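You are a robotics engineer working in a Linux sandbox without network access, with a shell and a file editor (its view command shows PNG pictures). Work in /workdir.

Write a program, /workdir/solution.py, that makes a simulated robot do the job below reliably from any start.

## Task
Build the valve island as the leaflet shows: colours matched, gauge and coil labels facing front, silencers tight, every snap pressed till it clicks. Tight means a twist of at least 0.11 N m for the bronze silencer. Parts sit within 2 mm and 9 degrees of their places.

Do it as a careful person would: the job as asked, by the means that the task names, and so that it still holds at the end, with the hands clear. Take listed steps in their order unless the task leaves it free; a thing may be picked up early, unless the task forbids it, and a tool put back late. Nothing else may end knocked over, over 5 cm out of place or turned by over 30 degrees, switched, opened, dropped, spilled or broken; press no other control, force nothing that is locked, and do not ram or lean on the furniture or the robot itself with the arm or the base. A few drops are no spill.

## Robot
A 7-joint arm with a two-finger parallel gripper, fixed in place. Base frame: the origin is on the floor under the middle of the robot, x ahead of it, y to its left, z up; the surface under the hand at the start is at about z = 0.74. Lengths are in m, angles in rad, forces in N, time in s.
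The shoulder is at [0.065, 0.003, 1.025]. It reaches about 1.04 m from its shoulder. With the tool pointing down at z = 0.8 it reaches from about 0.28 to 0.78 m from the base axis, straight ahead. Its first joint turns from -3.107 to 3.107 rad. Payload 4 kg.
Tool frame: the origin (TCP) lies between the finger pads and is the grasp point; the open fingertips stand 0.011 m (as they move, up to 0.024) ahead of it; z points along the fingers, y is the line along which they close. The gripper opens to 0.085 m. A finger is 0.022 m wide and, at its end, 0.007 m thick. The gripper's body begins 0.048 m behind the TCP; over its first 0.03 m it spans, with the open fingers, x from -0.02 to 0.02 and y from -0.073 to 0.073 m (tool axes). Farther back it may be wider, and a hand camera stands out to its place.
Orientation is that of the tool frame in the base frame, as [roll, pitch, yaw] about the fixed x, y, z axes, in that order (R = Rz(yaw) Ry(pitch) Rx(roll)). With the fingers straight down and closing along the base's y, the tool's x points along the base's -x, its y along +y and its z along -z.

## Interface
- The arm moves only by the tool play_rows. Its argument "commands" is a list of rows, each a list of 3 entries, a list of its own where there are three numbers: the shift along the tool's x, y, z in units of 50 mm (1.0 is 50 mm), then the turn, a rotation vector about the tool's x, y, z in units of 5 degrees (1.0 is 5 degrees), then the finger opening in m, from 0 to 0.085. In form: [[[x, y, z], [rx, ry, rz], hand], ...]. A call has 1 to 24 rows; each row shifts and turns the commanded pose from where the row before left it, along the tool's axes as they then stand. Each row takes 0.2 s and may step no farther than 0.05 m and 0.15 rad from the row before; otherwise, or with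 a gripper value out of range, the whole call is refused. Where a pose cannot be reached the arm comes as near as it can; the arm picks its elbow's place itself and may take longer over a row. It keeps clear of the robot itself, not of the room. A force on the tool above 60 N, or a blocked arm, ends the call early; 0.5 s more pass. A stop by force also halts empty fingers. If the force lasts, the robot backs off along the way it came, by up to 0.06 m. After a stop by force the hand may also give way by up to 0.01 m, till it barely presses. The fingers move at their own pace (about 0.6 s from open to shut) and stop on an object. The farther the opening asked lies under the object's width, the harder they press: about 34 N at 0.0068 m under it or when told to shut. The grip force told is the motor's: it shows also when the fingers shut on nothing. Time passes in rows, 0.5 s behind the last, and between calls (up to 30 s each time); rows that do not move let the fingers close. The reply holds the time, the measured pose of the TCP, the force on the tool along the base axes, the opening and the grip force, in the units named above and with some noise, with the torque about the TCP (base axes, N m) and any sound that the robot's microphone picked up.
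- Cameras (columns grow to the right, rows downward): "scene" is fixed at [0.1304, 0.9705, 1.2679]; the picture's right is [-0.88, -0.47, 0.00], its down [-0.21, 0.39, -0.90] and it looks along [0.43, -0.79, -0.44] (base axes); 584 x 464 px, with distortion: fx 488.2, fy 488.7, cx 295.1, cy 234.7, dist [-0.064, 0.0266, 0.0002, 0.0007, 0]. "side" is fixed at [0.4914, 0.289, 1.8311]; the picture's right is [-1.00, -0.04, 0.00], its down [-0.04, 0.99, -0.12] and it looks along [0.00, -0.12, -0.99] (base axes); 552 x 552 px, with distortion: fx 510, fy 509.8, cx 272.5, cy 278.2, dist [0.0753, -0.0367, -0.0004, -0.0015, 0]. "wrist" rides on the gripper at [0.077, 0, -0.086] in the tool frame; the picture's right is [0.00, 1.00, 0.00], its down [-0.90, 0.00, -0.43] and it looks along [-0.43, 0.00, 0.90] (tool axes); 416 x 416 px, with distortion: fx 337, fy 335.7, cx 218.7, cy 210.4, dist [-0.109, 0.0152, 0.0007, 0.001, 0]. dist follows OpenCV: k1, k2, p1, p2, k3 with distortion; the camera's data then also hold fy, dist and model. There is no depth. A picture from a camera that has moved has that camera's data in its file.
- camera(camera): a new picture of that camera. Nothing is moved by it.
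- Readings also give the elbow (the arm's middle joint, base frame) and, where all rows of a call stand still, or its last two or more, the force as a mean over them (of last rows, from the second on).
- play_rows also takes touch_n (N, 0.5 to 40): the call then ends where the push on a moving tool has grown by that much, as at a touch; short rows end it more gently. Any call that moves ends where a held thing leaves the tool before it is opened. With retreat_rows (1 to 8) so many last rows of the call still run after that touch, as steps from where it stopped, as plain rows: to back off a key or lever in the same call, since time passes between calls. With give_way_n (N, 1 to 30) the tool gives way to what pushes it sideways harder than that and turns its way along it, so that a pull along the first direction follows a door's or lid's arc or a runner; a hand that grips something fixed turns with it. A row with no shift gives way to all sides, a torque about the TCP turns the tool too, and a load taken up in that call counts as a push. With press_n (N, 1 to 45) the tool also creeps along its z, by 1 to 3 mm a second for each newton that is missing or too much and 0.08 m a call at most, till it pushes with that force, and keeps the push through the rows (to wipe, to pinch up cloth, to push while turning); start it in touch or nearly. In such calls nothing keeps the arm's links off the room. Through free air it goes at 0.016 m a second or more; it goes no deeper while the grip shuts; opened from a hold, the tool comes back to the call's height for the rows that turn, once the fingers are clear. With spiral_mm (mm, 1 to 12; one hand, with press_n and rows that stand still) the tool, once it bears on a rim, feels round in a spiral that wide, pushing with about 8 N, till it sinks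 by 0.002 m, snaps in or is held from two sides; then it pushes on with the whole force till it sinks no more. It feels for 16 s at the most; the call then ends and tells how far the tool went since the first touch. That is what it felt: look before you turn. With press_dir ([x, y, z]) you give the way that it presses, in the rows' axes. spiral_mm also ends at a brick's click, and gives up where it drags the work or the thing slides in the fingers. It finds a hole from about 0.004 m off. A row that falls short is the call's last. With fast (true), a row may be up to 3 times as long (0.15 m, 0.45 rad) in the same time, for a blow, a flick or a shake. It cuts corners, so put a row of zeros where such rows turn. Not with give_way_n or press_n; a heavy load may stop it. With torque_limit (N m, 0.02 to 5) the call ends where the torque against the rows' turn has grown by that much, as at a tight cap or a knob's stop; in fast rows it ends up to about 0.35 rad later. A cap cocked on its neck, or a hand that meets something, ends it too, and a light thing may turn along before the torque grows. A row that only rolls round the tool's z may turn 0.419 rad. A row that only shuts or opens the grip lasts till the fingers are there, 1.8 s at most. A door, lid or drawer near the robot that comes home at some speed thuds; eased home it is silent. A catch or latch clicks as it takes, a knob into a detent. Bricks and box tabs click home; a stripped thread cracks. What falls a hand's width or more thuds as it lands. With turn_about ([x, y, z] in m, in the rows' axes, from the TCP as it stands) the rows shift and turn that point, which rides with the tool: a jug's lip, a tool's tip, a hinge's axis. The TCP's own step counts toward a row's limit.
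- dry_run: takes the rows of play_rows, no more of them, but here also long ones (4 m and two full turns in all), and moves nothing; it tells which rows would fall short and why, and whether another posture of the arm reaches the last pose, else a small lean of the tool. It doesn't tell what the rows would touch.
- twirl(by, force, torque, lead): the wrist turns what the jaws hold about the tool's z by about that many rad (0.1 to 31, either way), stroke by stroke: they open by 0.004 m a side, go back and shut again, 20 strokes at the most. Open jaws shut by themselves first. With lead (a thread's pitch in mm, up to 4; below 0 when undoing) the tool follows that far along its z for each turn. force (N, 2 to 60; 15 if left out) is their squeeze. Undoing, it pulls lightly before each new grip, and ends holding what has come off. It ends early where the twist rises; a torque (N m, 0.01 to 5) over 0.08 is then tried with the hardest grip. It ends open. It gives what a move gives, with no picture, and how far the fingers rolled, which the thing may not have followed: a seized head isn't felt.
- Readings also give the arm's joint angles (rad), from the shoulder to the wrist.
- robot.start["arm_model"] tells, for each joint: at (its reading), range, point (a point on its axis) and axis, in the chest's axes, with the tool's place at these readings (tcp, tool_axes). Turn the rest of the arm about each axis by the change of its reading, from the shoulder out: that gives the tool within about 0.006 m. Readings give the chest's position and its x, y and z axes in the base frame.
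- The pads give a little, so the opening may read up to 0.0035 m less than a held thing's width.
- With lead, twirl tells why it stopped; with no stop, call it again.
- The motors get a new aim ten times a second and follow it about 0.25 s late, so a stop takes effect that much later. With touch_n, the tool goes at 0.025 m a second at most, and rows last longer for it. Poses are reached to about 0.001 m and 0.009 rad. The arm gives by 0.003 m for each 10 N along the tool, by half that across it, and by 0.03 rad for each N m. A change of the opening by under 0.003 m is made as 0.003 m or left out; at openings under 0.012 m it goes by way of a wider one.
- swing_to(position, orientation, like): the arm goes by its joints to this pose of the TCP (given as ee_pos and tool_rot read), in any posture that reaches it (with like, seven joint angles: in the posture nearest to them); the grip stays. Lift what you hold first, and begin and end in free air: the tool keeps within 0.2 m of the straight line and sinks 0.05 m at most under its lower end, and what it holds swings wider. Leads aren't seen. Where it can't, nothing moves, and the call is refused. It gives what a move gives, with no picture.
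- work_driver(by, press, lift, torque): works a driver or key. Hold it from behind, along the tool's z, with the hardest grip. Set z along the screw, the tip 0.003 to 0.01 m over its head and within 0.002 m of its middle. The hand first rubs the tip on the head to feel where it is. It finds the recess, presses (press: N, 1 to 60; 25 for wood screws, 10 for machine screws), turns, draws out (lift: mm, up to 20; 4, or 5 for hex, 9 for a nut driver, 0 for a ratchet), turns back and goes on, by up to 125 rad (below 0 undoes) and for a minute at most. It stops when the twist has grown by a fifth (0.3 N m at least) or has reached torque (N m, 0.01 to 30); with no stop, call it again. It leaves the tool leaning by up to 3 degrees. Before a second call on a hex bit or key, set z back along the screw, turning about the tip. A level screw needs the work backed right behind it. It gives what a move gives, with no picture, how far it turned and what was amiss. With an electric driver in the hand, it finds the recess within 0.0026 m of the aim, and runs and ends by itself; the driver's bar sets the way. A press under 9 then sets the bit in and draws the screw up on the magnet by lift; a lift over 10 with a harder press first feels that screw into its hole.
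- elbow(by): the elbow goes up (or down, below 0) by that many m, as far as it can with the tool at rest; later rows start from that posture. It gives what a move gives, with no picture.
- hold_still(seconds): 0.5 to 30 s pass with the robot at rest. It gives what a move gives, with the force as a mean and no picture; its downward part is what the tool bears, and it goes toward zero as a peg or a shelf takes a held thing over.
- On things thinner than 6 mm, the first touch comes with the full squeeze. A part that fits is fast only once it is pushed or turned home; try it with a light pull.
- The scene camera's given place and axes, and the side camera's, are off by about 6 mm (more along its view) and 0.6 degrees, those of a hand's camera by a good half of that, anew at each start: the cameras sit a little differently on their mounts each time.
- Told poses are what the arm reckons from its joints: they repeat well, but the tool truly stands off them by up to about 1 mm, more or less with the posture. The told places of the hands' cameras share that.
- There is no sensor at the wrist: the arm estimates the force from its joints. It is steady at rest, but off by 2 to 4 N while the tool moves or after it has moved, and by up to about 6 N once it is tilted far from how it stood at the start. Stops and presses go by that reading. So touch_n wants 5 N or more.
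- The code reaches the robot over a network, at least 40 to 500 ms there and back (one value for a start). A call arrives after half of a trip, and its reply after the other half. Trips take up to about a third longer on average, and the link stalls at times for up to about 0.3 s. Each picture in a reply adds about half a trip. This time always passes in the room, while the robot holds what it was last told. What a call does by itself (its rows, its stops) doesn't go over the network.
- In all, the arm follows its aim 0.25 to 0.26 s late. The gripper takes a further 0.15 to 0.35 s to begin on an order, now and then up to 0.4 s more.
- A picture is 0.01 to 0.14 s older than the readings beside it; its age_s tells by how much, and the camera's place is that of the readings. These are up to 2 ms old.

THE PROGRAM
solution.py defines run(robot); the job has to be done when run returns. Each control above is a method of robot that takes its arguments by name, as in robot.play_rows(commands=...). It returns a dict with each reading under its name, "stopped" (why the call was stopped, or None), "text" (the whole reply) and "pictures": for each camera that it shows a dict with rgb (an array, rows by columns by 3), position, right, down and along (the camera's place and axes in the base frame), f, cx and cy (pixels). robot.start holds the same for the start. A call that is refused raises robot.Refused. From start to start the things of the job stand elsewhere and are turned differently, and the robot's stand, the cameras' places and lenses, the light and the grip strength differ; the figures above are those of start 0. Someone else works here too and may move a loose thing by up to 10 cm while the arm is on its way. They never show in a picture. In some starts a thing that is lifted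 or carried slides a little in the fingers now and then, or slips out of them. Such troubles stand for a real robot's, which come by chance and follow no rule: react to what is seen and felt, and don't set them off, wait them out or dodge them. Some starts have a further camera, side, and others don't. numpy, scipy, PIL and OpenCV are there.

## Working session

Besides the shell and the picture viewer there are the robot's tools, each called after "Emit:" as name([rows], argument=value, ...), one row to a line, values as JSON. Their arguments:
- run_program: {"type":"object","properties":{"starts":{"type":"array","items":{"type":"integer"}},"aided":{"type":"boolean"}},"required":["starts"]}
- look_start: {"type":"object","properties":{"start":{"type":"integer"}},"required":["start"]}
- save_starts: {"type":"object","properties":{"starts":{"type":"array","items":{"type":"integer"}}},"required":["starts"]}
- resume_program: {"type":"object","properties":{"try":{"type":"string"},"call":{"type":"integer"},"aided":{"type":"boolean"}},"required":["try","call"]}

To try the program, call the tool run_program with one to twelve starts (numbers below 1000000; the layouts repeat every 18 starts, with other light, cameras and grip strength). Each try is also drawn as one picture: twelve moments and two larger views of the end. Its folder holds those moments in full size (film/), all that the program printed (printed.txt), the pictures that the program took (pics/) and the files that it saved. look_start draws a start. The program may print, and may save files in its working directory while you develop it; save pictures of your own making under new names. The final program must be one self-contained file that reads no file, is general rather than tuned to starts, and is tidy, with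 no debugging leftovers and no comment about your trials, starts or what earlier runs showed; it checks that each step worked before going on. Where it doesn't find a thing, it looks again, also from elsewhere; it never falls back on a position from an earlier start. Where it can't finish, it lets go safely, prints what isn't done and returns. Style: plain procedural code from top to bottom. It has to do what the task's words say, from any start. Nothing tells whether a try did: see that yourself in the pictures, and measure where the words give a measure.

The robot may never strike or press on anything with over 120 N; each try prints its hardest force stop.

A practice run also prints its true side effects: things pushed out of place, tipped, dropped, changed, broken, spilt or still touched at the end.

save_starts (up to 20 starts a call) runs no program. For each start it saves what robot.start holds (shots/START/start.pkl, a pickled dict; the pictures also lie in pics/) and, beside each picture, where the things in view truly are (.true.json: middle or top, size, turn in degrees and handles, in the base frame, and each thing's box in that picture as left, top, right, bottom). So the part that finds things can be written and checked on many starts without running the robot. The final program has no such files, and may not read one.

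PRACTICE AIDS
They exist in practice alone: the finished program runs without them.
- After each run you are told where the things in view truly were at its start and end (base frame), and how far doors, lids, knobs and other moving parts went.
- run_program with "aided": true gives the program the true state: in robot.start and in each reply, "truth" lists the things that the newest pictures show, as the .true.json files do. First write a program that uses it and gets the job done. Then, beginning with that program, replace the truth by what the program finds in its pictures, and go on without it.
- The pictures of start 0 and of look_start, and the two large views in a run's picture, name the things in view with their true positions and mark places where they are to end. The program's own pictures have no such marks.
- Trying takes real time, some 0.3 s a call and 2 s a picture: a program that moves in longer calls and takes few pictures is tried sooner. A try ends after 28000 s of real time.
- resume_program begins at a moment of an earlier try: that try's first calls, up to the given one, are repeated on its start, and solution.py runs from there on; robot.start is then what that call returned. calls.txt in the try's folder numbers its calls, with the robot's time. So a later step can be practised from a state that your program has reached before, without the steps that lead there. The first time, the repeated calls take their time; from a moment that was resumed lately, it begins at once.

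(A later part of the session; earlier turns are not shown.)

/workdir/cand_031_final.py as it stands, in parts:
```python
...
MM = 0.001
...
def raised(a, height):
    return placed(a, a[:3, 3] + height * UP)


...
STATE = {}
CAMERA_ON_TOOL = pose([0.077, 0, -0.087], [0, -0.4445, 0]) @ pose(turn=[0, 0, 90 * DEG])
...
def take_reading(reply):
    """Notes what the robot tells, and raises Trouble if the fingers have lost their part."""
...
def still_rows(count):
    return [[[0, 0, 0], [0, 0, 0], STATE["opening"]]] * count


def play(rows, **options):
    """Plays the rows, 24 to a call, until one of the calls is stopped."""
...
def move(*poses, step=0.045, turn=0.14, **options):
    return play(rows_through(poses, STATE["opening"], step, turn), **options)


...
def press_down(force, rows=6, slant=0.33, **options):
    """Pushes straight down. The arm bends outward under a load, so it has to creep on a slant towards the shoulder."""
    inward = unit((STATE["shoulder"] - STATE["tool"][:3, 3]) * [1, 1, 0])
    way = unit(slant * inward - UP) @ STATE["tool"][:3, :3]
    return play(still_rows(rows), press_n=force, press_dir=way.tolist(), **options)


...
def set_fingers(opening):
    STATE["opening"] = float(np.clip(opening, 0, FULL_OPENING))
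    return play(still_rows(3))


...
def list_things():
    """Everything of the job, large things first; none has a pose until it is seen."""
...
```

Emit:
resume_program(try="032_start481516", call=323, aided=true)

```text
start 481516: the program ran to its end; ended at 604 s after 6 calls; force stops 0; side effects: island valve blue is still touched; picture: runs/039_start481516/film.png
truly, at the start (base frame, m): black solenoid coil middle [0.451, 0.523, 0.754], turned 2.0 degrees; black solenoid coil middle [0.382, 0.35, 0.754], turned -121.0 degrees; black solenoid coil middle [0.409, -0.005, 0.754], turned -99.0 degrees; black solenoid coil middle [0.531, -0.057, 0.754], turned -122.0 degrees; red clamp valve middle [0.72, 0.527, 0.769], turned -85.0 degrees; red coil cap middle [0.409, 0.476, 0.747], turned 143.0 degrees; yellow clamp valve middle [0.6, 0.439, 0.769], turned -96.0 degrees; yellow coil cap middle [0.642, 0.578, 0.747], turned 101.0 degrees; green clamp valve middle [0.612, -0.027, 0.754], turned 101.0 degrees; green coil cap middle [0.488, 0.191, 0.747], turned -129.0 degrees; blue clamp valve middle [0.613, -0.129, 0.754], turned 7.0 degrees; blue coil cap middle [0.398, 0.301, 0.747], turned -119.0 degrees; black blanking plate middle [0.3, -0.053, 0.748], turned -131.0 degrees; bronze silencer middle [0.715, 0.43, 0.78], turned -90.0 degrees; bronze silencer middle [0.715, 0.37, 0.78], turned -90.0 degrees; pressure gauge middle [0.715, -0.03, 0.781], turned -90.0 degrees
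truly, at the end (base frame, m): black solenoid coil middle [0.451, 0.523, 0.754], turned 2.0 degrees; black solenoid coil middle [0.567, 0.292, 0.808], turned -90.0 degrees; black solenoid coil middle [0.417, 0.005, 0.754], turned -99.0 degrees; black solenoid coil middle [0.531, -0.057, 0.754], turned -122.0 degrees; red clamp valve middle [0.585, 0.292, 0.8], turned -90.0 degrees; red coil cap middle [0.409, 0.476, 0.747], turned 143.0 degrees; yellow clamp valve middle [0.585, 0.246, 0.8], turned -90.0 degrees; yellow coil cap middle [0.642, 0.578, 0.747], turned 101.0 degrees; green clamp valve middle [0.585, 0.2, 0.8], turned -90.0 degrees; green coil cap middle [0.488, 0.191, 0.747], turned -129.0 degrees; blue clamp valve middle [0.585, 0.107, 0.811], turned -90.0 degrees; blue coil cap middle [0.398, 0.301, 0.747], turned -119.0 degrees; black blanking plate middle [0.585, 0.154, 0.779], turned -90.0 degrees; bronze silencer middle [0.715, 0.43, 0.78], turned -90.0 degrees; bronze silencer middle [0.715, 0.37, 0.78], turned -90.0 degrees; pressure gauge middle [0.715, -0.03, 0.781], turned -90.0 degrees
before [{'name': 'blue clamp valve', 'centre': [0.585, 0.108, 0.801], 'size': [0.028, 0.064, 0.059], 'yaw': -89.0, 'tilt': 0, 'foot_top_z': [0.771, 0.83]}]
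down -0.0015000000000000568
None
pull: rose mm 10.499999999999954 [-0.6, 0.4, -1.5] 0.028 None None
pulled [{'name': 'blue clamp valve', 'centre': [0.585, 0.107, 0.811], 'size': [0.028, 0.064, 0.059], 'yaw': -90.0, 'tilt': 1, 'foot_top_z': [0.781, 0.841]}]
```

```bash
cd /workdir && python - <<'E'
s='''
def show(tag, r):
    print(tag, {k: r.get(k) for k in ("t", "ee_pos", "tool_rot", "ft_force", "width", "heard", "stopped")})
def run(robot):
    show("start", robot.start)
    for k in range(3):
        r = robot.camera(camera="wrist")
        print([(t["centre"], t["yaw"]) for t in r.get("truth", []) if t["name"] in ("blue clamp valve",)], r.get("heard"), list(r)[:12] if k == 0 else "")
        show("still", robot.hold_still(seconds=2))
'''
open('solution.py','w').write(s)
E
```

```text
(no output)
```

Emit:
resume_program(try="032_start481516", call=224, aided=true)

```text
start 481516: the program ran to its end; ended at 443 s after 6 calls; force stops 0; side effects: island valve blue is still touched; picture: runs/040_start481516/film.png
truly, at the start (base frame, m): black solenoid coil middle [0.451, 0.523, 0.754], turned 2.0 degrees; black solenoid coil middle [0.382, 0.35, 0.754], turned -121.0 degrees; black solenoid coil middle [0.409, -0.005, 0.754], turned -99.0 degrees; black solenoid coil middle [0.531, -0.057, 0.754], turned -122.0 degrees; red clamp valve middle [0.72, 0.527, 0.769], turned -85.0 degrees; red coil cap middle [0.409, 0.476, 0.747], turned 143.0 degrees; yellow clamp valve middle [0.6, 0.439, 0.769], turned -96.0 degrees; yellow coil cap middle [0.642, 0.578, 0.747], turned 101.0 degrees; green clamp valve middle [0.612, -0.027, 0.754], turned 101.0 degrees; green coil cap middle [0.488, 0.191, 0.747], turned -129.0 degrees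; blue clamp valve middle [0.613, -0.129, 0.754], turned 7.0 degrees; blue coil cap middle [0.398, 0.301, 0.747], turned -119.0 degrees; black blanking plate middle [0.3, -0.053, 0.748], turned -131.0 degrees; bronze silencer middle [0.715, 0.43, 0.78], turned -90.0 degrees; bronze silencer middle [0.715, 0.37, 0.78], turned -90.0 degrees; pressure gauge middle [0.715, -0.03, 0.781], turned -90.0 degrees
truly, at the end (base frame, m): black solenoid coil middle [0.451, 0.523, 0.754], turned 2.0 degrees; black solenoid coil middle [0.382, 0.35, 0.754], turned -121.0 degrees; black solenoid coil middle [0.409, -0.005, 0.754], turned -99.0 degrees; black solenoid coil middle [0.531, -0.057, 0.754], turned -122.0 degrees; red clamp valve middle [0.585, 0.292, 0.8], turned -90.0 degrees; red coil cap middle [0.409, 0.476, 0.747], turned 143.0 degrees; yellow clamp valve middle [0.585, 0.246, 0.8], turned -90.0 degrees; yellow coil cap middle [0.642, 0.578, 0.747], turned 101.0 degrees; green clamp valve middle [0.585, 0.2, 0.8], turned -90.0 degrees; green coil cap middle [0.488, 0.191, 0.747], turned -129.0 degrees; blue clamp valve middle [0.585, 0.108, 0.801], turned -89.0 degrees; blue coil cap middle [0.398, 0.301, 0.747], turned -119.0 degrees; black blanking plate middle [0.585, 0.154, 0.779], turned -90.0 degrees; bronze silencer middle [0.715, 0.43, 0.78], turned -90.0 degrees; bronze silencer middle [0.715, 0.37, 0.78], turned -90.0 degrees; pressure gauge middle [0.715, -0.03, 0.781], turned -90.0 degrees
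start {'t': 433.4, 'ee_pos': [0.6019, 0.0995, 0.8292], 'tool_rot': [-3.133, 0.005, -0.037], 'ft_force': [-0.2, 1.4, 0.6], 'width': 0.0405, 'heard': 'pop', 'stopped': None}
[([0.585, 0.108, 0.801], -90.0)] None ['stopped', 'text', 'taken', 'truth', 'pictures']
still {'t': 436.4, 'ee_pos': [0.6019, 0.0996, 0.8292], 'tool_rot': [-3.134, 0.005, -0.037], 'ft_force': [-0.2, 1.4, 0.3], 'width': 0.0405, 'heard': None, 'stopped': None}
[([0.585, 0.108, 0.801], -89.0)] None 
still {'t': 439.5, 'ee_pos': [0.6019, 0.0996, 0.8292], 'tool_rot': [-3.134, 0.005, -0.037], 'ft_force': [-0.2, 1.3, 0.4], 'width': 0.0405, 'heard': None, 'stopped': None}
[([0.585, 0.108, 0.801], -89.0)] None 
still {'t': 442.6, 'ee_pos': [0.6019, 0.0996, 0.8292], 'tool_rot': [-3.134, 0.005, -0.037], 'ft_force': [-0.2, 1.3, 0.4], 'width': 0.0405, 'heard': None, 'stopped': None}
```

Emit:
resume_program(try="032_start481516", call=223, aided=true)

```text
start 481516: the program ran to its end; ended at 441 s after 6 calls; force stops 0; side effects: none; picture: runs/041_start481516/film.png
truly, at the start (base frame, m): black solenoid coil middle [0.451, 0.523, 0.754], turned 2.0 degrees; black solenoid coil middle [0.382, 0.35, 0.754], turned -121.0 degrees; black solenoid coil middle [0.409, -0.005, 0.754], turned -99.0 degrees; black solenoid coil middle [0.531, -0.057, 0.754], turned -122.0 degrees; red clamp valve middle [0.72, 0.527, 0.769], turned -85.0 degrees; red coil cap middle [0.409, 0.476, 0.747], turned 143.0 degrees; yellow clamp valve middle [0.6, 0.439, 0.769], turned -96.0 degrees; yellow coil cap middle [0.642, 0.578, 0.747], turned 101.0 degrees; green clamp valve middle [0.612, -0.027, 0.754], turned 101.0 degrees; green coil cap middle [0.488, 0.191, 0.747], turned -129.0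 degrees; blue clamp valve middle [0.613, -0.129, 0.754], turned 7.0 degrees; blue coil cap middle [0.398, 0.301, 0.747], turned -119.0 degrees; black blanking plate middle [0.3, -0.053, 0.748], turned -131.0 degrees; bronze silencer middle [0.715, 0.43, 0.78], turned -90.0 degrees; bronze silencer middle [0.715, 0.37, 0.78], turned -90.0 degrees; pressure gauge middle [0.715, -0.03, 0.781], turned -90.0 degrees
truly, at the end (base frame, m): black solenoid coil middle [0.451, 0.523, 0.754], turned 2.0 degrees; black solenoid coil middle [0.382, 0.35, 0.754], turned -121.0 degrees; black solenoid coil middle [0.409, -0.005, 0.754], turned -99.0 degrees; black solenoid coil middle [0.531, -0.057, 0.754], turned -122.0 degrees; red clamp valve middle [0.585, 0.292, 0.8], turned -90.0 degrees; red coil cap middle [0.409, 0.476, 0.747], turned 143.0 degrees; yellow clamp valve middle [0.585, 0.246, 0.8], turned -90.0 degrees; yellow coil cap middle [0.642, 0.578, 0.747], turned 101.0 degrees; green clamp valve middle [0.585, 0.2, 0.8], turned -90.0 degrees; green coil cap middle [0.488, 0.191, 0.747], turned -129.0 degrees; blue clamp valve middle [0.585, 0.108, 0.8], turned -91.0 degrees; blue coil cap middle [0.398, 0.301, 0.747], turned -119.0 degrees; black blanking plate middle [0.585, 0.154, 0.779], turned -90.0 degrees; bronze silencer middle [0.715, 0.43, 0.78], turned -90.0 degrees; bronze silencer middle [0.715, 0.37, 0.78], turned -90.0 degrees; pressure gauge middle [0.715, -0.03, 0.781], turned -90.0 degrees
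start {'t': 431.9, 'ee_pos': [0.6008, 0.1076, 0.8112], 'tool_rot': [-3.124, -0.01, -0.021], 'ft_force': [0.2, 0.5, -0.3], 'width': 0.0405, 'heard': None, 'stopped': None}
[([0.585, 0.108, 0.8], -91.0)] None ['stopped', 'text', 'taken', 'truth', 'pictures']
still {'t': 434.9, 'ee_pos': [0.6009, 0.1076, 0.8113], 'tool_rot': [-3.124, -0.01, -0.021], 'ft_force': [0.2, 0.5, -0.2], 'width': 0.0405, 'heard': None, 'stopped': None}
[([0.585, 0.108, 0.8], -91.0)] None 
still {'t': 438.1, 'ee_pos': [0.6009, 0.1076, 0.8113], 'tool_rot': [-3.124, -0.01, -0.021], 'ft_force': [0.3, 0.5, -0.2], 'width': 0.0405, 'heard': None, 'stopped': None}
[([0.585, 0.108, 0.8], -91.0)] None 
still {'t': 441.1, 'ee_pos': [0.6009, 0.1076, 0.8113], 'tool_rot': [-3.124, -0.01, -0.021], 'ft_force': [0.2, 0.6, -0.4], 'width': 0.0405, 'heard': None, 'stopped': None}
```

```bash
cd /workdir && grep -h -B1 "    spiral" runs/*/log.txt | grep -v "^--" | cut -c1-230 | tail -64; python - <<'E'
s=open('cand_031_final.py').read()
s+='''

def show(tag, r):
    print(tag, {k: r.get(k) for k in ("t", "ee_pos", "tool_rot", "ft_force", "width", "heard", "stopped")})
def run(robot):
    STATE.update(robot=robot, opening=0.018, camera=CAMERA_ON_TOOL, bench=0.74, edge=0, things=list_things(), held=None, clicks=0, pops=0, pictures=0)
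    take_reading(robot.start); STATE["shoulder"] = np.array([0.065, 0.003, 1.025])
    print(robot.start["text"])
    show("give", play(still_rows(4), give_way_n=3))
    show("press", press_down(24))
    show("ease", press_down(2, 3))
    show("open", set_fingers(0.04))
    show("lift", move(raised(STATE["tool"], 0.02), step=0.01))
'''
open('solution.py','w').write(s)
E
```

```text
[566s v49]    . snap stopped in row 6: it sank and bears again, or is held from two sides; the commanded pose is now the measured one w 0.0168 [0.5712, 0.2466, 0.8491]
[566s v49]     spiral [-3.3  0.2  0.7] F [1. 1. 2.] w 16.8 38.0 {'the tool went since the first touch': [-0.0043, 0.0002, -0.0065]} stop
[652s v56]    . snap stopped in row 6: it sank and bears again, or is held from two sides; the commanded pose is now the measured one w 0.0168 [0.5704, 0.1083, 0.8494]
[652s v56]     spiral [-0.8  2.2  0.4] F [0. 0. 1.] w 16.8 43.0 {'the tool went since the first touch': [-0.0011, 0.0019, -0.0063]} stop
[697s v60]    .  stopped in row 6: it sank and bears again, or is held from two sides; the commanded pose is now the measured one w 0.0196 [0.6053, 0.3442, 0.8197]
[697s v60]     spiral [1.6 2.8 5.4] F [-1.  1.  1.] w 19.6 38.0 {'the tool went since the first touch': [0.0014, 0.0025, -0.0024]} stop
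[885s v66]    .  stopped in row 6: it sank and bears again, or is held from two sides; the commanded pose is now the measured one w 0.0196 [0.5611, 0.3427, 0.8205]
[885s v66]     spiral [ 3.4 -0.7  5.2] F [1. 2. 2.] w 19.6 37.0 {'the tool went since the first touch': [0.0034, -0.0012, -0.0026]} stop
[1062s v71]    .  stopped in row 6: it sank and bears again, or is held from two sides; the commanded pose is now the measured one w 0.0396 [0.6062, 0.0534, 0.8175]
[1062s v71]     spiral [-0.4 -3.7  1.8] F [-0.  1.  2.] w 39.6 37.9 {'the tool went since the first touch': [-0.0007, -0.0034, -0.0154]} stop
[1173s v79]    .  stopped in row 6: it sank and bears again, or is held from two sides; the commanded pose is now the measured one w 0.0188 [0.5563, 0.0336, 0.7988]
[1173s v79]     spiral [1.7 3.9 4.2] F [1. 1. 3.] w 18.8 41.7 {'the tool went since the first touch': [0.0021, 0.0037, -0.013]} stop
[220s v19]    .  stopped in row 6: it sank and bears again, or is held from two sides; the commanded pose is now the measured one w 0.064 [0.6339, 0.2843, 0.7977]
[220s v19]     spiral [-0.8 -2.9  1.7] F [ 0. -0.  1.] w 64.0 28.0 {'the tool went since the first touch': [-0.0012, -0.0026, -0.0066]} stop
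[322s v26]    .  stopped in row 6: it sank and bears again, or is held from two sides; the commanded pose is now the measured one w 0.064 [0.6342, 0.2006, 0.7948]
[322s v26]     spiral [2.1 1.3 1.7] F [1. 0. 2.] w 64.0 28.3 {'the tool went since the first touch': [0.002, 0.001, -0.0066]} stop
[513s v38]    .  stopped in row 6: it sank and bears again, or is held from two sides; the commanded pose is now the measured one w 0.0239 [0.6199, 0.2469, 0.8682]
[513s v38]     spiral [-0.7  1.  21.6] F [2. 1. 0.] w 23.9 27.9 {'the tool went since the first touch': [-0.0009, 0.0013, -0.0134]} stop
[560s v42]    .  stopped in row 6: it sank and bears again, or is held from two sides; the commanded pose is now the measured one w 0.0239 [0.6197, 0.2002, 0.8315]
[560s v42]     spiral [-2.4 -1.   0.8] F [-0.  1.  1.] w 23.9 26.2 {'the tool went since the first touch': [-0.0018, -0.0011, -0.0334]} stop
[832s v61]    .  stopped in row 6: it sank and bears again, or is held from two sides; the commanded pose is now the measured one w 0.0195 [0.6519, 0.3419, 0.8175]
[832s v61]     spiral [ 1.3 -3.1  5.3] F [ 2.  0. -0.] w 19.5 25.4 {'the tool went since the first touch': [0.0007, -0.0035, -0.0025]} stop
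[1017s v66]    .  stopped in row 6: it sank and bears again, or is held from two sides; the commanded pose is now the measured one w 0.0195 [0.6052, 0.3462, 0.8189]
[1017s v66]     spiral [ 2.7 -1.3  7.1] F [-0.  0.  2.] w 19.5 27.6 {'the tool went since the first touch': [0.0026, -0.0016, -0.0025]} stop
[1205s v71]    .  stopped in row 6: it sank and bears again, or is held from two sides; the commanded pose is now the measured one w 0.0399 [0.6524, 0.0552, 0.8151]
[1205s v71]     spiral [-2.7  2.5  0.9] F [ 0. -1.  2.] w 39.9 25.1 {'the tool went since the first touch': [-0.003, 0.0029, -0.0157]} stop
[1321s v79]    .  stopped in row 6: it sank and bears again, or is held from two sides; the commanded pose is now the measured one w 0.0189 [0.5998, 0.035, 0.7989]
[1321s v79]     spiral [-2.  -4.2  4.9] F [2. 1. 2.] w 18.9 24.7 {'the tool went since the first touch': [-0.0017, -0.0042, -0.0113]} stop
[102s v13]    .  stopped in row 6: it sank and bears again, or is held from two sides; the commanded pose is now the measured one w 0.0281 [0.6338, 0.0045, 0.7986]
[102s v13]     spiral [-4.1  0.3  1.3] F [ 0. -1.  1.] w 28.1 42.4 {'the tool went since the first touch': [-0.0047, 0.0001, -0.0067]} stop
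[146s v17]    .  stopped in row 6: it sank and bears again, or is held from two sides; the commanded pose is now the measured one w 0.0281 [0.6381, 0.142, 0.8046]
[146s v17]     spiral [2.1 0.4 1.2] F [ 0. -0.  1.] w 28.1 42.8 {'the tool went since the first touch': [0.0014, 0.0007, -0.0064]} stop
[261s v26]    .  stopped in row 6: it sank and bears again, or is held from two sides; the commanded pose is now the measured one w 0.0639 [0.6344, 0.0497, 0.7949]
[261s v26]     spiral [0.3 1.7 1.3] F [0. 0. 2.] w 63.9 42.4 {'the tool went since the first touch': [-0.0002, 0.0019, -0.0066]} stop
[307s v30]    .  stopped in row 6: it sank and bears again, or is held from two sides; the commanded pose is now the measured one w 0.0281 [0.6498, -0.0411, 0.8127]
[307s v30]     spiral [-1.1  3.9  1.6] F [ 0. -0.  1.] w 28.1 41.1 {'the tool went since the first touch': [-0.0012, 0.0041, -0.0068]} stop
[348s v34]    .  stopped in row 6: it sank and bears again, or is held from two sides; the commanded pose is now the measured one w 0.0239 [0.6204, 0.1419, 0.8317]
[348s v34]     spiral [-2.4 -1.2  0.6] F [-1. -1.  1.] w 23.9 38.4 {'the tool went since the first touch': [-0.0017, -0.0009, -0.0335]} stop
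[418s v41]    .  stopped in row 6: it sank and bears again, or is held from two sides; the commanded pose is now the measured one w 0.0361 [0.6157, 0.0492, 0.835]
[418s v41]     spiral [-0.8 -2.6  0.8] F [ 1. -1.  0.] w 36.1 39.8 {'the tool went since the first touch': [-0.0011, -0.0024, -0.0348]} stop
[562s v54]    . snap stopped in row 6: it sank and bears again, or is held from two sides; the commanded pose is now the measured one w 0.0168 [0.621, 0.0499, 0.8481]
[562s v54]     spiral [-3.2 -0.9  0.5] F [ 1. -1.  0.] w 16.8 41.0 {'the tool went since the first touch': [-0.004, -0.0008, -0.0064]} stop
[602s v58]    . snap stopped in row 6: it sank and bears again, or is held from two sides; the commanded pose is now the measured one w 0.0168 [0.6207, -0.0422, 0.8484]
[602s v58]     spiral [ 2.7 -1.   0.3] F [ 1. -1.  2.] w 16.8 37.8 {'the tool went since the first touch': [0.0024, -0.0012, -0.0064]} stop
[972s v70]    .  stopped in row 6: it sank and bears again, or is held from two sides; the commanded pose is now the measured one w 0.04 [0.6517, -0.0967, 0.8153]
[972s v70]     spiral [-2.9 -2.5  1.3] F [ 0. -1.  3.] w 40.0 37.5 {'the tool went since the first touch': [-0.0032, -0.0027, -0.0154]} stop
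[1104s v80]    .  stopped in row 6: it sank and bears again, or is held from two sides; the commanded pose is now the measured one w 0.0189 [0.5962, -0.1086, 0.7992]
[1104s v80]     spiral [0.1 4.  4.9] F [ 0. -1.  4.] w 18.9 36.5 {'the tool went since the first touch': [0.0001, 0.0042, -0.0116]} stop
[102s v13]    .  stopped in row 6: it sank and bears again, or is held from two sides; the commanded pose is now the measured one w 0.0281 [0.5856, 0.1025, 0.8006]
[102s v13]     spiral [-1.3  1.1  1.2] F [-0.  2.  2.] w 28.1 36.0 {'the tool went since the first touch': [-0.0011, 0.0007, -0.0048]} stop
[180s v20]    .  stopped in row 6: it sank and bears again, or is held from two sides; the commanded pose is now the measured one w 0.0641 [0.5859, 0.1942, 0.7941]
[180s v20]     spiral [-0.7  2.2  1.4] F [-1.  2.  1.] w 64.1 39.5 {'the tool went since the first touch': [-0.001, 0.0009, -0.005]} stop
[273s v27]    .  stopped in row 6: it sank and bears again, or is held from two sides; the commanded pose is now the measured one w 0.0281 [0.6018, 0.0558, 0.8136]
[273s v27]     spiral [-1.1 -1.2  1.7] F [-0.  1.  1.] w 28.1 40.5 {'the tool went since the first touch': [-0.0016, -0.0015, -0.004]} stop
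[767s v67]    .  stopped in row 6: it sank and bears again, or is held from two sides; the commanded pose is now the measured one w 0.036 [0.5665, 0.196, 0.8351]
[767s v67]     spiral [-3.2  0.  -0.1] F [-1.  1.  0.] w 36.0 36.8 {'the tool went since the first touch': [-0.0032, -0.0005, -0.0348]} stop
[867s v76]    . snap stopped in row 6: it sank and bears again, or is held from two sides; the commanded pose is now the measured one w 0.0167 [0.5719, 0.1955, 0.8481]
[867s v76]     spiral [ 1.5 -1.9 -0.8] F [0. 0. 1.] w 16.7 37.2 {'the tool went since the first touch': [0.0004, -0.0023, -0.0063]} stop
[906s v80]    . snap stopped in row 6: it sank and bears again, or is held from two sides; the commanded pose is now the measured one w 0.0167 [0.5716, 0.1493, 0.8477]
[906s v80]     spiral [-2.3 -0.6  0.3] F [ 1. -1.  3.] w 16.7 35.9 {'the tool went since the first touch': [-0.0034, -0.0004, -0.0064]} stop
[1315s v95]    .  stopped in row 6: it sank and bears again, or is held from two sides; the commanded pose is now the measured one w 0.0396 [0.6073, 0.0018, 0.815]
[1315s v95]     spiral [ 1.7 -1.   1.1] F [-2.  2.  2.] w 39.6 34.6 {'the tool went since the first touch': [0.0011, -0.0013, -0.0156]} stop
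[1421s v103]    .  stopped in row 6: it sank and bears again, or is held from two sides; the commanded pose is now the measured one w 0.0187 [0.5494, -0.013, 0.7983]
[1421s v103]     spiral [-2.1  2.5  2.3] F [-2.  3.  3.] w 18.7 38.1 {'the tool went since the first touch': [-0.002, 0.0024, -0.0123]} stop
```

Emit:
resume_program(try="032_start481516", call=218)

```text
start 481516: the program ran to its end; ended at 433 s after 5 calls; force stops 0; side effects: none; picture: runs/042_start481516/film.png
truly, at the start (base frame, m): black solenoid coil middle [0.451, 0.523, 0.754], turned 2.0 degrees; black solenoid coil middle [0.382, 0.35, 0.754], turned -121.0 degrees; black solenoid coil middle [0.409, -0.005, 0.754], turned -99.0 degrees; black solenoid coil middle [0.531, -0.057, 0.754], turned -122.0 degrees; red clamp valve middle [0.72, 0.527, 0.769], turned -85.0 degrees; red coil cap middle [0.409, 0.476, 0.747], turned 143.0 degrees; yellow clamp valve middle [0.6, 0.439, 0.769], turned -96.0 degrees; yellow coil cap middle [0.642, 0.578, 0.747], turned 101.0 degrees; green clamp valve middle [0.612, -0.027, 0.754], turned 101.0 degrees; green coil cap middle [0.488, 0.191, 0.747], turned -129.0 degrees; blue clamp valve middle [0.613, -0.129, 0.754], turned 7.0 degrees; blue coil cap middle [0.398, 0.301, 0.747], turned -119.0 degrees; black blanking plate middle [0.3, -0.053, 0.748], turned -131.0 degrees; bronze silencer middle [0.715, 0.43, 0.78], turned -90.0 degrees; bronze silencer middle [0.715, 0.37, 0.78], turned -90.0 degrees; pressure gauge middle [0.715, -0.03, 0.781], turned -90.0 degrees
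truly, at the end (base frame, m): black solenoid coil middle [0.451, 0.523, 0.754], turned 2.0 degrees; black solenoid coil middle [0.382, 0.35, 0.754], turned -121.0 degrees; black solenoid coil middle [0.409, -0.005, 0.754], turned -99.0 degrees; black solenoid coil middle [0.531, -0.057, 0.754], turned -122.0 degrees; red clamp valve middle [0.585, 0.292, 0.8], turned -90.0 degrees; red coil cap middle [0.409, 0.476, 0.747], turned 143.0 degrees; yellow clamp valve middle [0.585, 0.246, 0.8], turned -90.0 degrees; yellow coil cap middle [0.642, 0.578, 0.747], turned 101.0 degrees; green clamp valve middle [0.585, 0.2, 0.8], turned -90.0 degrees; green coil cap middle [0.488, 0.191, 0.747], turned -129.0 degrees; blue clamp valve middle [0.585, 0.108, 0.8], turned -91.0 degrees; blue coil cap middle [0.398, 0.301, 0.747], turned -119.0 degrees; black blanking plate middle [0.585, 0.154, 0.779], turned -90.0 degrees; bronze silencer middle [0.715, 0.43, 0.78], turned -90.0 degrees; bronze silencer middle [0.715, 0.37, 0.78], turned -90.0 degrees; pressure gauge middle [0.715, -0.03, 0.781], turned -90.0 degrees
t: 424.4
ee_pos: [0.6016, 0.1068, 0.8127]
tool_rot: [-3.117, 0.0, -0.016]
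ft_force: [0.0, 8.4, 5.9]
mean force: [-1.05, 1.23, 6.48]
ft_torque: [0.16, 0.38, 0.61]
width: 0.028
finger_force: 34.0
joint angles: [-0.072, 0.862, -0.459, 1.419, 0.398, 0.946, -0.494]
elbow: [0.3761, -0.0291, 1.3011]
joints allow a turn about the tool's z of: [3.491, -4.014]
the tool went since the first touch: [-0.0003, -0.0019, -0.0046]
chest position: [-0.0003, 0.0001, 1.0248]
chest axes: [[1.0, 0.0, 0.0002], [0.0, 1.0, -0.0002], [-0.0002, 0.0002, 1.0]]
give {'t': 426.3, 'ee_pos': [0.6016, 0.1068, 0.8127], 'tool_rot': [-3.117, 0.0, -0.016], 'ft_force': [0.0, 8.3, 6.0], 'width': 0.028, 'heard': None, 'stopped': None}
press {'t': 428.2, 'ee_pos': [0.6008, 0.1072, 0.8116], 'tool_rot': [-3.122, -0.019, -0.021], 'ft_force': [-1.6, 7.6, 22.0], 'width': 0.028, 'heard': 'snap', 'stopped': None}
ease {'t': 429.5, 'ee_pos': [0.601, 0.1072, 0.8115], 'tool_rot': [-3.122, -0.009, -0.021], 'ft_force': [-1.5, 8.2, 3.2], 'width': 0.028, 'heard': None, 'stopped': None}
open {'t': 431.7, 'ee_pos': [0.6008, 0.1075, 0.8115], 'tool_rot': [-3.124, -0.011, -0.019], 'ft_force': [0.7, -0.4, -0.9], 'width': 0.0405, 'heard': None, 'stopped': None}
lift {'t': 433.1, 'ee_pos': [0.602, 0.099, 0.8293], 'tool_rot': [-3.135, 0.004, -0.037], 'ft_force': [0.3, 1.3, 0.2], 'width': 0.0405, 'heard': None, 'stopped': None}
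```

```bash
cd /workdir && grep -h "    spiral" runs/*/log.txt | grep -v "stop$" | cut -c1-200; grep -h "    spiral" runs/*/log.txt | wc -l; python - <<'E'
s=open('cand_031_final.py').read()
s+='''

def show(tag, r):
    print(tag, {k: r.get(k) for k in ("t", "ee_pos", "tool_rot", "ft_force", "width", "heard", "stopped")})
def run(robot):
    STATE.update(robot=robot, opening=0.018, camera=CAMERA_ON_TOOL, bench=0.74, edge=0, things=list_things(), held=None, clicks=0, pops=0, pictures=0)
    take_reading(robot.start); STATE["shoulder"] = np.array([0.065, 0.003, 1.025])
    show("touch", move(raised(STATE["tool"], -4 * MM), step=1 * MM, touch_n=5))
    show("press", press_down(24))
    show("ease", press_down(2, 3))
    show("open", set_fingers(0.04))
    show("lift", move(raised(STATE["tool"], 0.02), step=0.01))
'''
open('solution.py','w').write(s)
E
```

```text
[85s v2]     spiral [-0.3  0.1 -0.1] [ 0.3 -0.9 -0.4] 0.0279 stopped in row 6: it sank and bears again, or is held from two sides;  {'the tool went since the first touch': [-0.0045, 0.0004, -0.008], '
[162s v4]     spiral [-0.7  0.7 -0.3] [ 0.3 -0.7  1.2] 0.024 stopped in row 6: it sank and bears again, or is held from two sides;  {'the tool went since the first touch': [-0.0048, 0.0006, -0.035]}
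[237s v6]     spiral [0.1 0.4 0.3] [2.7 0.8 0.4] 0.0167 stopped in row 6: it sank and bears again, or is held from two sides;  {'the tool went since the first touch': [-0.0046, 0.0003, -0.0067], 'hear
[367s v10]     spiral [-0.4  0.7  0.8] [0.7 0.1 1.5] 0.0396 stopped in row 6: it sank and bears again, or is held from two sides;  {'the tool went since the first touch': [-0.0046, 0.0017, -0.0157]}
[1052s v69]     spiral [-0.8 -2.8  4.7] F [12.  4.  9.] w 18.8 40.0 {'the tool went since the first touch': [-0.0011, -0.0022, -0.0023]} 
[554s v41]     spiral [-1.1 -1.6  0.5] F [ 4. 11.  7.] w 36.1 27.2 {'the tool went since the first touch': [-0.0011, -0.0012, 0.0]} 
[776s v59]     spiral [-1.9 -5.   6.6] F [ 2. -2.  6.] w 16.8 26.2 {'the tool went since the first touch': [-0.0027, -0.0053, -0.0001]} 
[805s v60]     spiral [-2.  -4.5  6.6] F [ 1. -2.  7.] w 16.8 25.8 {'the tool went since the first touch': [-0.0029, -0.0053, -0.0001]} 
[837s v61]     spiral [-2.1 -5.   6.6] F [ 1. -0.  9.] w 16.8 25.7 {'the tool went since the first touch': [-0.0025, -0.0056, 0.0]} 
[1047s v75]     spiral [-2.7 -5.4  8. ] F [ 3. -1.  9.] w 16.8 24.7 {'the tool went since the first touch': [-0.0028, -0.0057, -0.0002]} 
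[1077s v76]     spiral [-1.5 -5.   8.1] F [ 3. -1.  8.] w 16.8 25.0 {'the tool went since the first touch': [-0.0024, -0.0054, -0.0001]} 
[1109s v77]     spiral [-1.1 -4.9  8.1] F [ 2. -1.  8.] w 16.8 25.8 {'the tool went since the first touch': [-0.0024, -0.0057, -0.0001]} 
[1175s v80]     spiral [ 6.4 -1.7  6.5] F [0. 4. 7.] w 16.8 25.0 {'the tool went since the first touch': [0.0054, -0.0023, -0.0001]} 
[1207s v81]     spiral [-1.6 -5.1  6.4] F [ 3. -1.  9.] w 16.8 24.8 {'the tool went since the first touch': [-0.002, -0.0056, -0.0002]} 
[1238s v82]     spiral [-1.5 -5.1  6.5] F [ 3. -1.  8.] w 16.8 25.0 {'the tool went since the first touch': [-0.0023, -0.0056, -0.0001]} 
[1302s v85]     spiral [-1.5 -4.3  6.7] F [ 1. -2.  8.] w 16.5 25.3 {'the tool went since the first touch': [-0.0025, -0.0051, -0.0002]} 
[1336s v86]     spiral [-1.8 -6.2  6.6] F [ 3. -2.  8.] w 16.5 24.2 {'the tool went since the first touch': [-0.0022, -0.0059, -0.0003]} 
[1364s v87]     spiral [ 6.4 -2.2  6.8] F [0. 4. 9.] w 16.0 24.3 {'the tool went since the first touch': [0.0051, -0.0022, 0.0]} 
[302s v28]     spiral [-0.4 -0.5  1.2] F [-1.  4. 12.] w 28.0 32.9 {'the tool went since the first touch': [-0.0004, -0.0008, -0.0048]} 
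[1272s v78]     spiral [-9.  -1.4 15.2] F [-0. -8.  9.] w 18.9 30.2 {'the tool went since the first touch': [-0.0093, -0.0013, -0.0023]} 
[1313s v80]     spiral [-2.5 -3.1 14.8] F [ 2. -5.  8.] w 18.9 31.2 {'the tool went since the first touch': [-0.0023, -0.003, -0.0026]} 
[1181s v81]     spiral [-6.2 -2.5 14.9] F [4. 0. 9.] w 18.8 33.8 {'the tool went since the first touch': [-0.0062, -0.0024, -0.0024]} 
[1069s v76]     spiral [ 2.1 -0.4  1.7] F [-1. -1.  7.] w 19.5 27.5 {'the tool went since the first touch': [0.0017, -0.0004, -0.0053]} 
[685s v62]     spiral [ 2.7 -0.8  4.8] F [-0.  1.  7.] w 19.5 32.4 {'the tool went since the first touch': [0.0021, -0.0008, -0.003]} 
177
```

Emit:
resume_program(try="032_start481516", call=218)

```text
start 481516: the program ran to its end; ended at 434 s after 5 calls; force stops 0; side effects: none; picture: runs/043_start481516/film.png
truly, at the start (base frame, m): black solenoid coil middle [0.451, 0.523, 0.754], turned 2.0 degrees; black solenoid coil middle [0.382, 0.35, 0.754], turned -121.0 degrees; black solenoid coil middle [0.409, -0.005, 0.754], turned -99.0 degrees; black solenoid coil middle [0.531, -0.057, 0.754], turned -122.0 degrees; red clamp valve middle [0.72, 0.527, 0.769], turned -85.0 degrees; red coil cap middle [0.409, 0.476, 0.747], turned 143.0 degrees; yellow clamp valve middle [0.6, 0.439, 0.769], turned -96.0 degrees; yellow coil cap middle [0.642, 0.578, 0.747], turned 101.0 degrees; green clamp valve middle [0.612, -0.027, 0.754], turned 101.0 degrees; green coil cap middle [0.488, 0.191, 0.747], turned -129.0 degrees; blue clamp valve middle [0.613, -0.129, 0.754], turned 7.0 degrees; blue coil cap middle [0.398, 0.301, 0.747], turned -119.0 degrees; black blanking plate middle [0.3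, -0.053, 0.748], turned -131.0 degrees; bronze silencer middle [0.715, 0.43, 0.78], turned -90.0 degrees; bronze silencer middle [0.715, 0.37, 0.78], turned -90.0 degrees; pressure gauge middle [0.715, -0.03, 0.781], turned -90.0 degrees
truly, at the end (base frame, m): black solenoid coil middle [0.451, 0.523, 0.754], turned 2.0 degrees; black solenoid coil middle [0.382, 0.35, 0.754], turned -121.0 degrees; black solenoid coil middle [0.409, -0.005, 0.754], turned -99.0 degrees; black solenoid coil middle [0.531, -0.057, 0.754], turned -122.0 degrees; red clamp valve middle [0.585, 0.292, 0.8], turned -90.0 degrees; red coil cap middle [0.409, 0.476, 0.747], turned 143.0 degrees; yellow clamp valve middle [0.585, 0.246, 0.8], turned -90.0 degrees; yellow coil cap middle [0.642, 0.578, 0.747], turned 101.0 degrees; green clamp valve middle [0.585, 0.2, 0.8], turned -90.0 degrees; green coil cap middle [0.488, 0.191, 0.747], turned -129.0 degrees; blue clamp valve middle [0.585, 0.108, 0.8], turned -91.0 degrees; blue coil cap middle [0.398, 0.301, 0.747], turned -119.0 degrees; black blanking plate middle [0.585, 0.154, 0.779], turned -90.0 degrees; bronze silencer middle [0.715, 0.43, 0.78], turned -90.0 degrees; bronze silencer middle [0.715, 0.37, 0.78], turned -90.0 degrees; pressure gauge middle [0.715, -0.03, 0.781], turned -90.0 degrees
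touch {'t': 426.6, 'ee_pos': [0.6016, 0.1069, 0.8129], 'tool_rot': [-3.119, 0.0, -0.016], 'ft_force': [0.3, 0.9, 0.1], 'width': 0.028, 'heard': None, 'stopped': "stopped in row 5: the force on the tool changed by as much as was asked; the commanded pose now lies on the row's line, as far along as the tool got"}
press {'t': 428.5, 'ee_pos': [0.6009, 0.1073, 0.8118], 'tool_rot': [-3.122, -0.014, -0.016], 'ft_force': [0.3, 0.5, 23.6], 'width': 0.028, 'heard': 'snap', 'stopped': None}
ease {'t': 429.9, 'ee_pos': [0.6009, 0.1073, 0.8118], 'tool_rot': [-3.122, -0.012, -0.016], 'ft_force': [-0.7, 1.5, 2.5], 'width': 0.028, 'heard': None, 'stopped': None}
open {'t': 432.5, 'ee_pos': [0.6008, 0.1074, 0.8118], 'tool_rot': [-3.124, -0.014, -0.015], 'ft_force': [-0.3, 0.3, -0.1], 'width': 0.0405, 'heard': None, 'stopped': None}
lift {'t': 433.8, 'ee_pos': [0.6013, 0.1063, 0.8299], 'tool_rot': [-3.122, -0.002, -0.016], 'ft_force': [0.2, 1.2, -1.5], 'width': 0.0405, 'heard': None, 'stopped': None}
```

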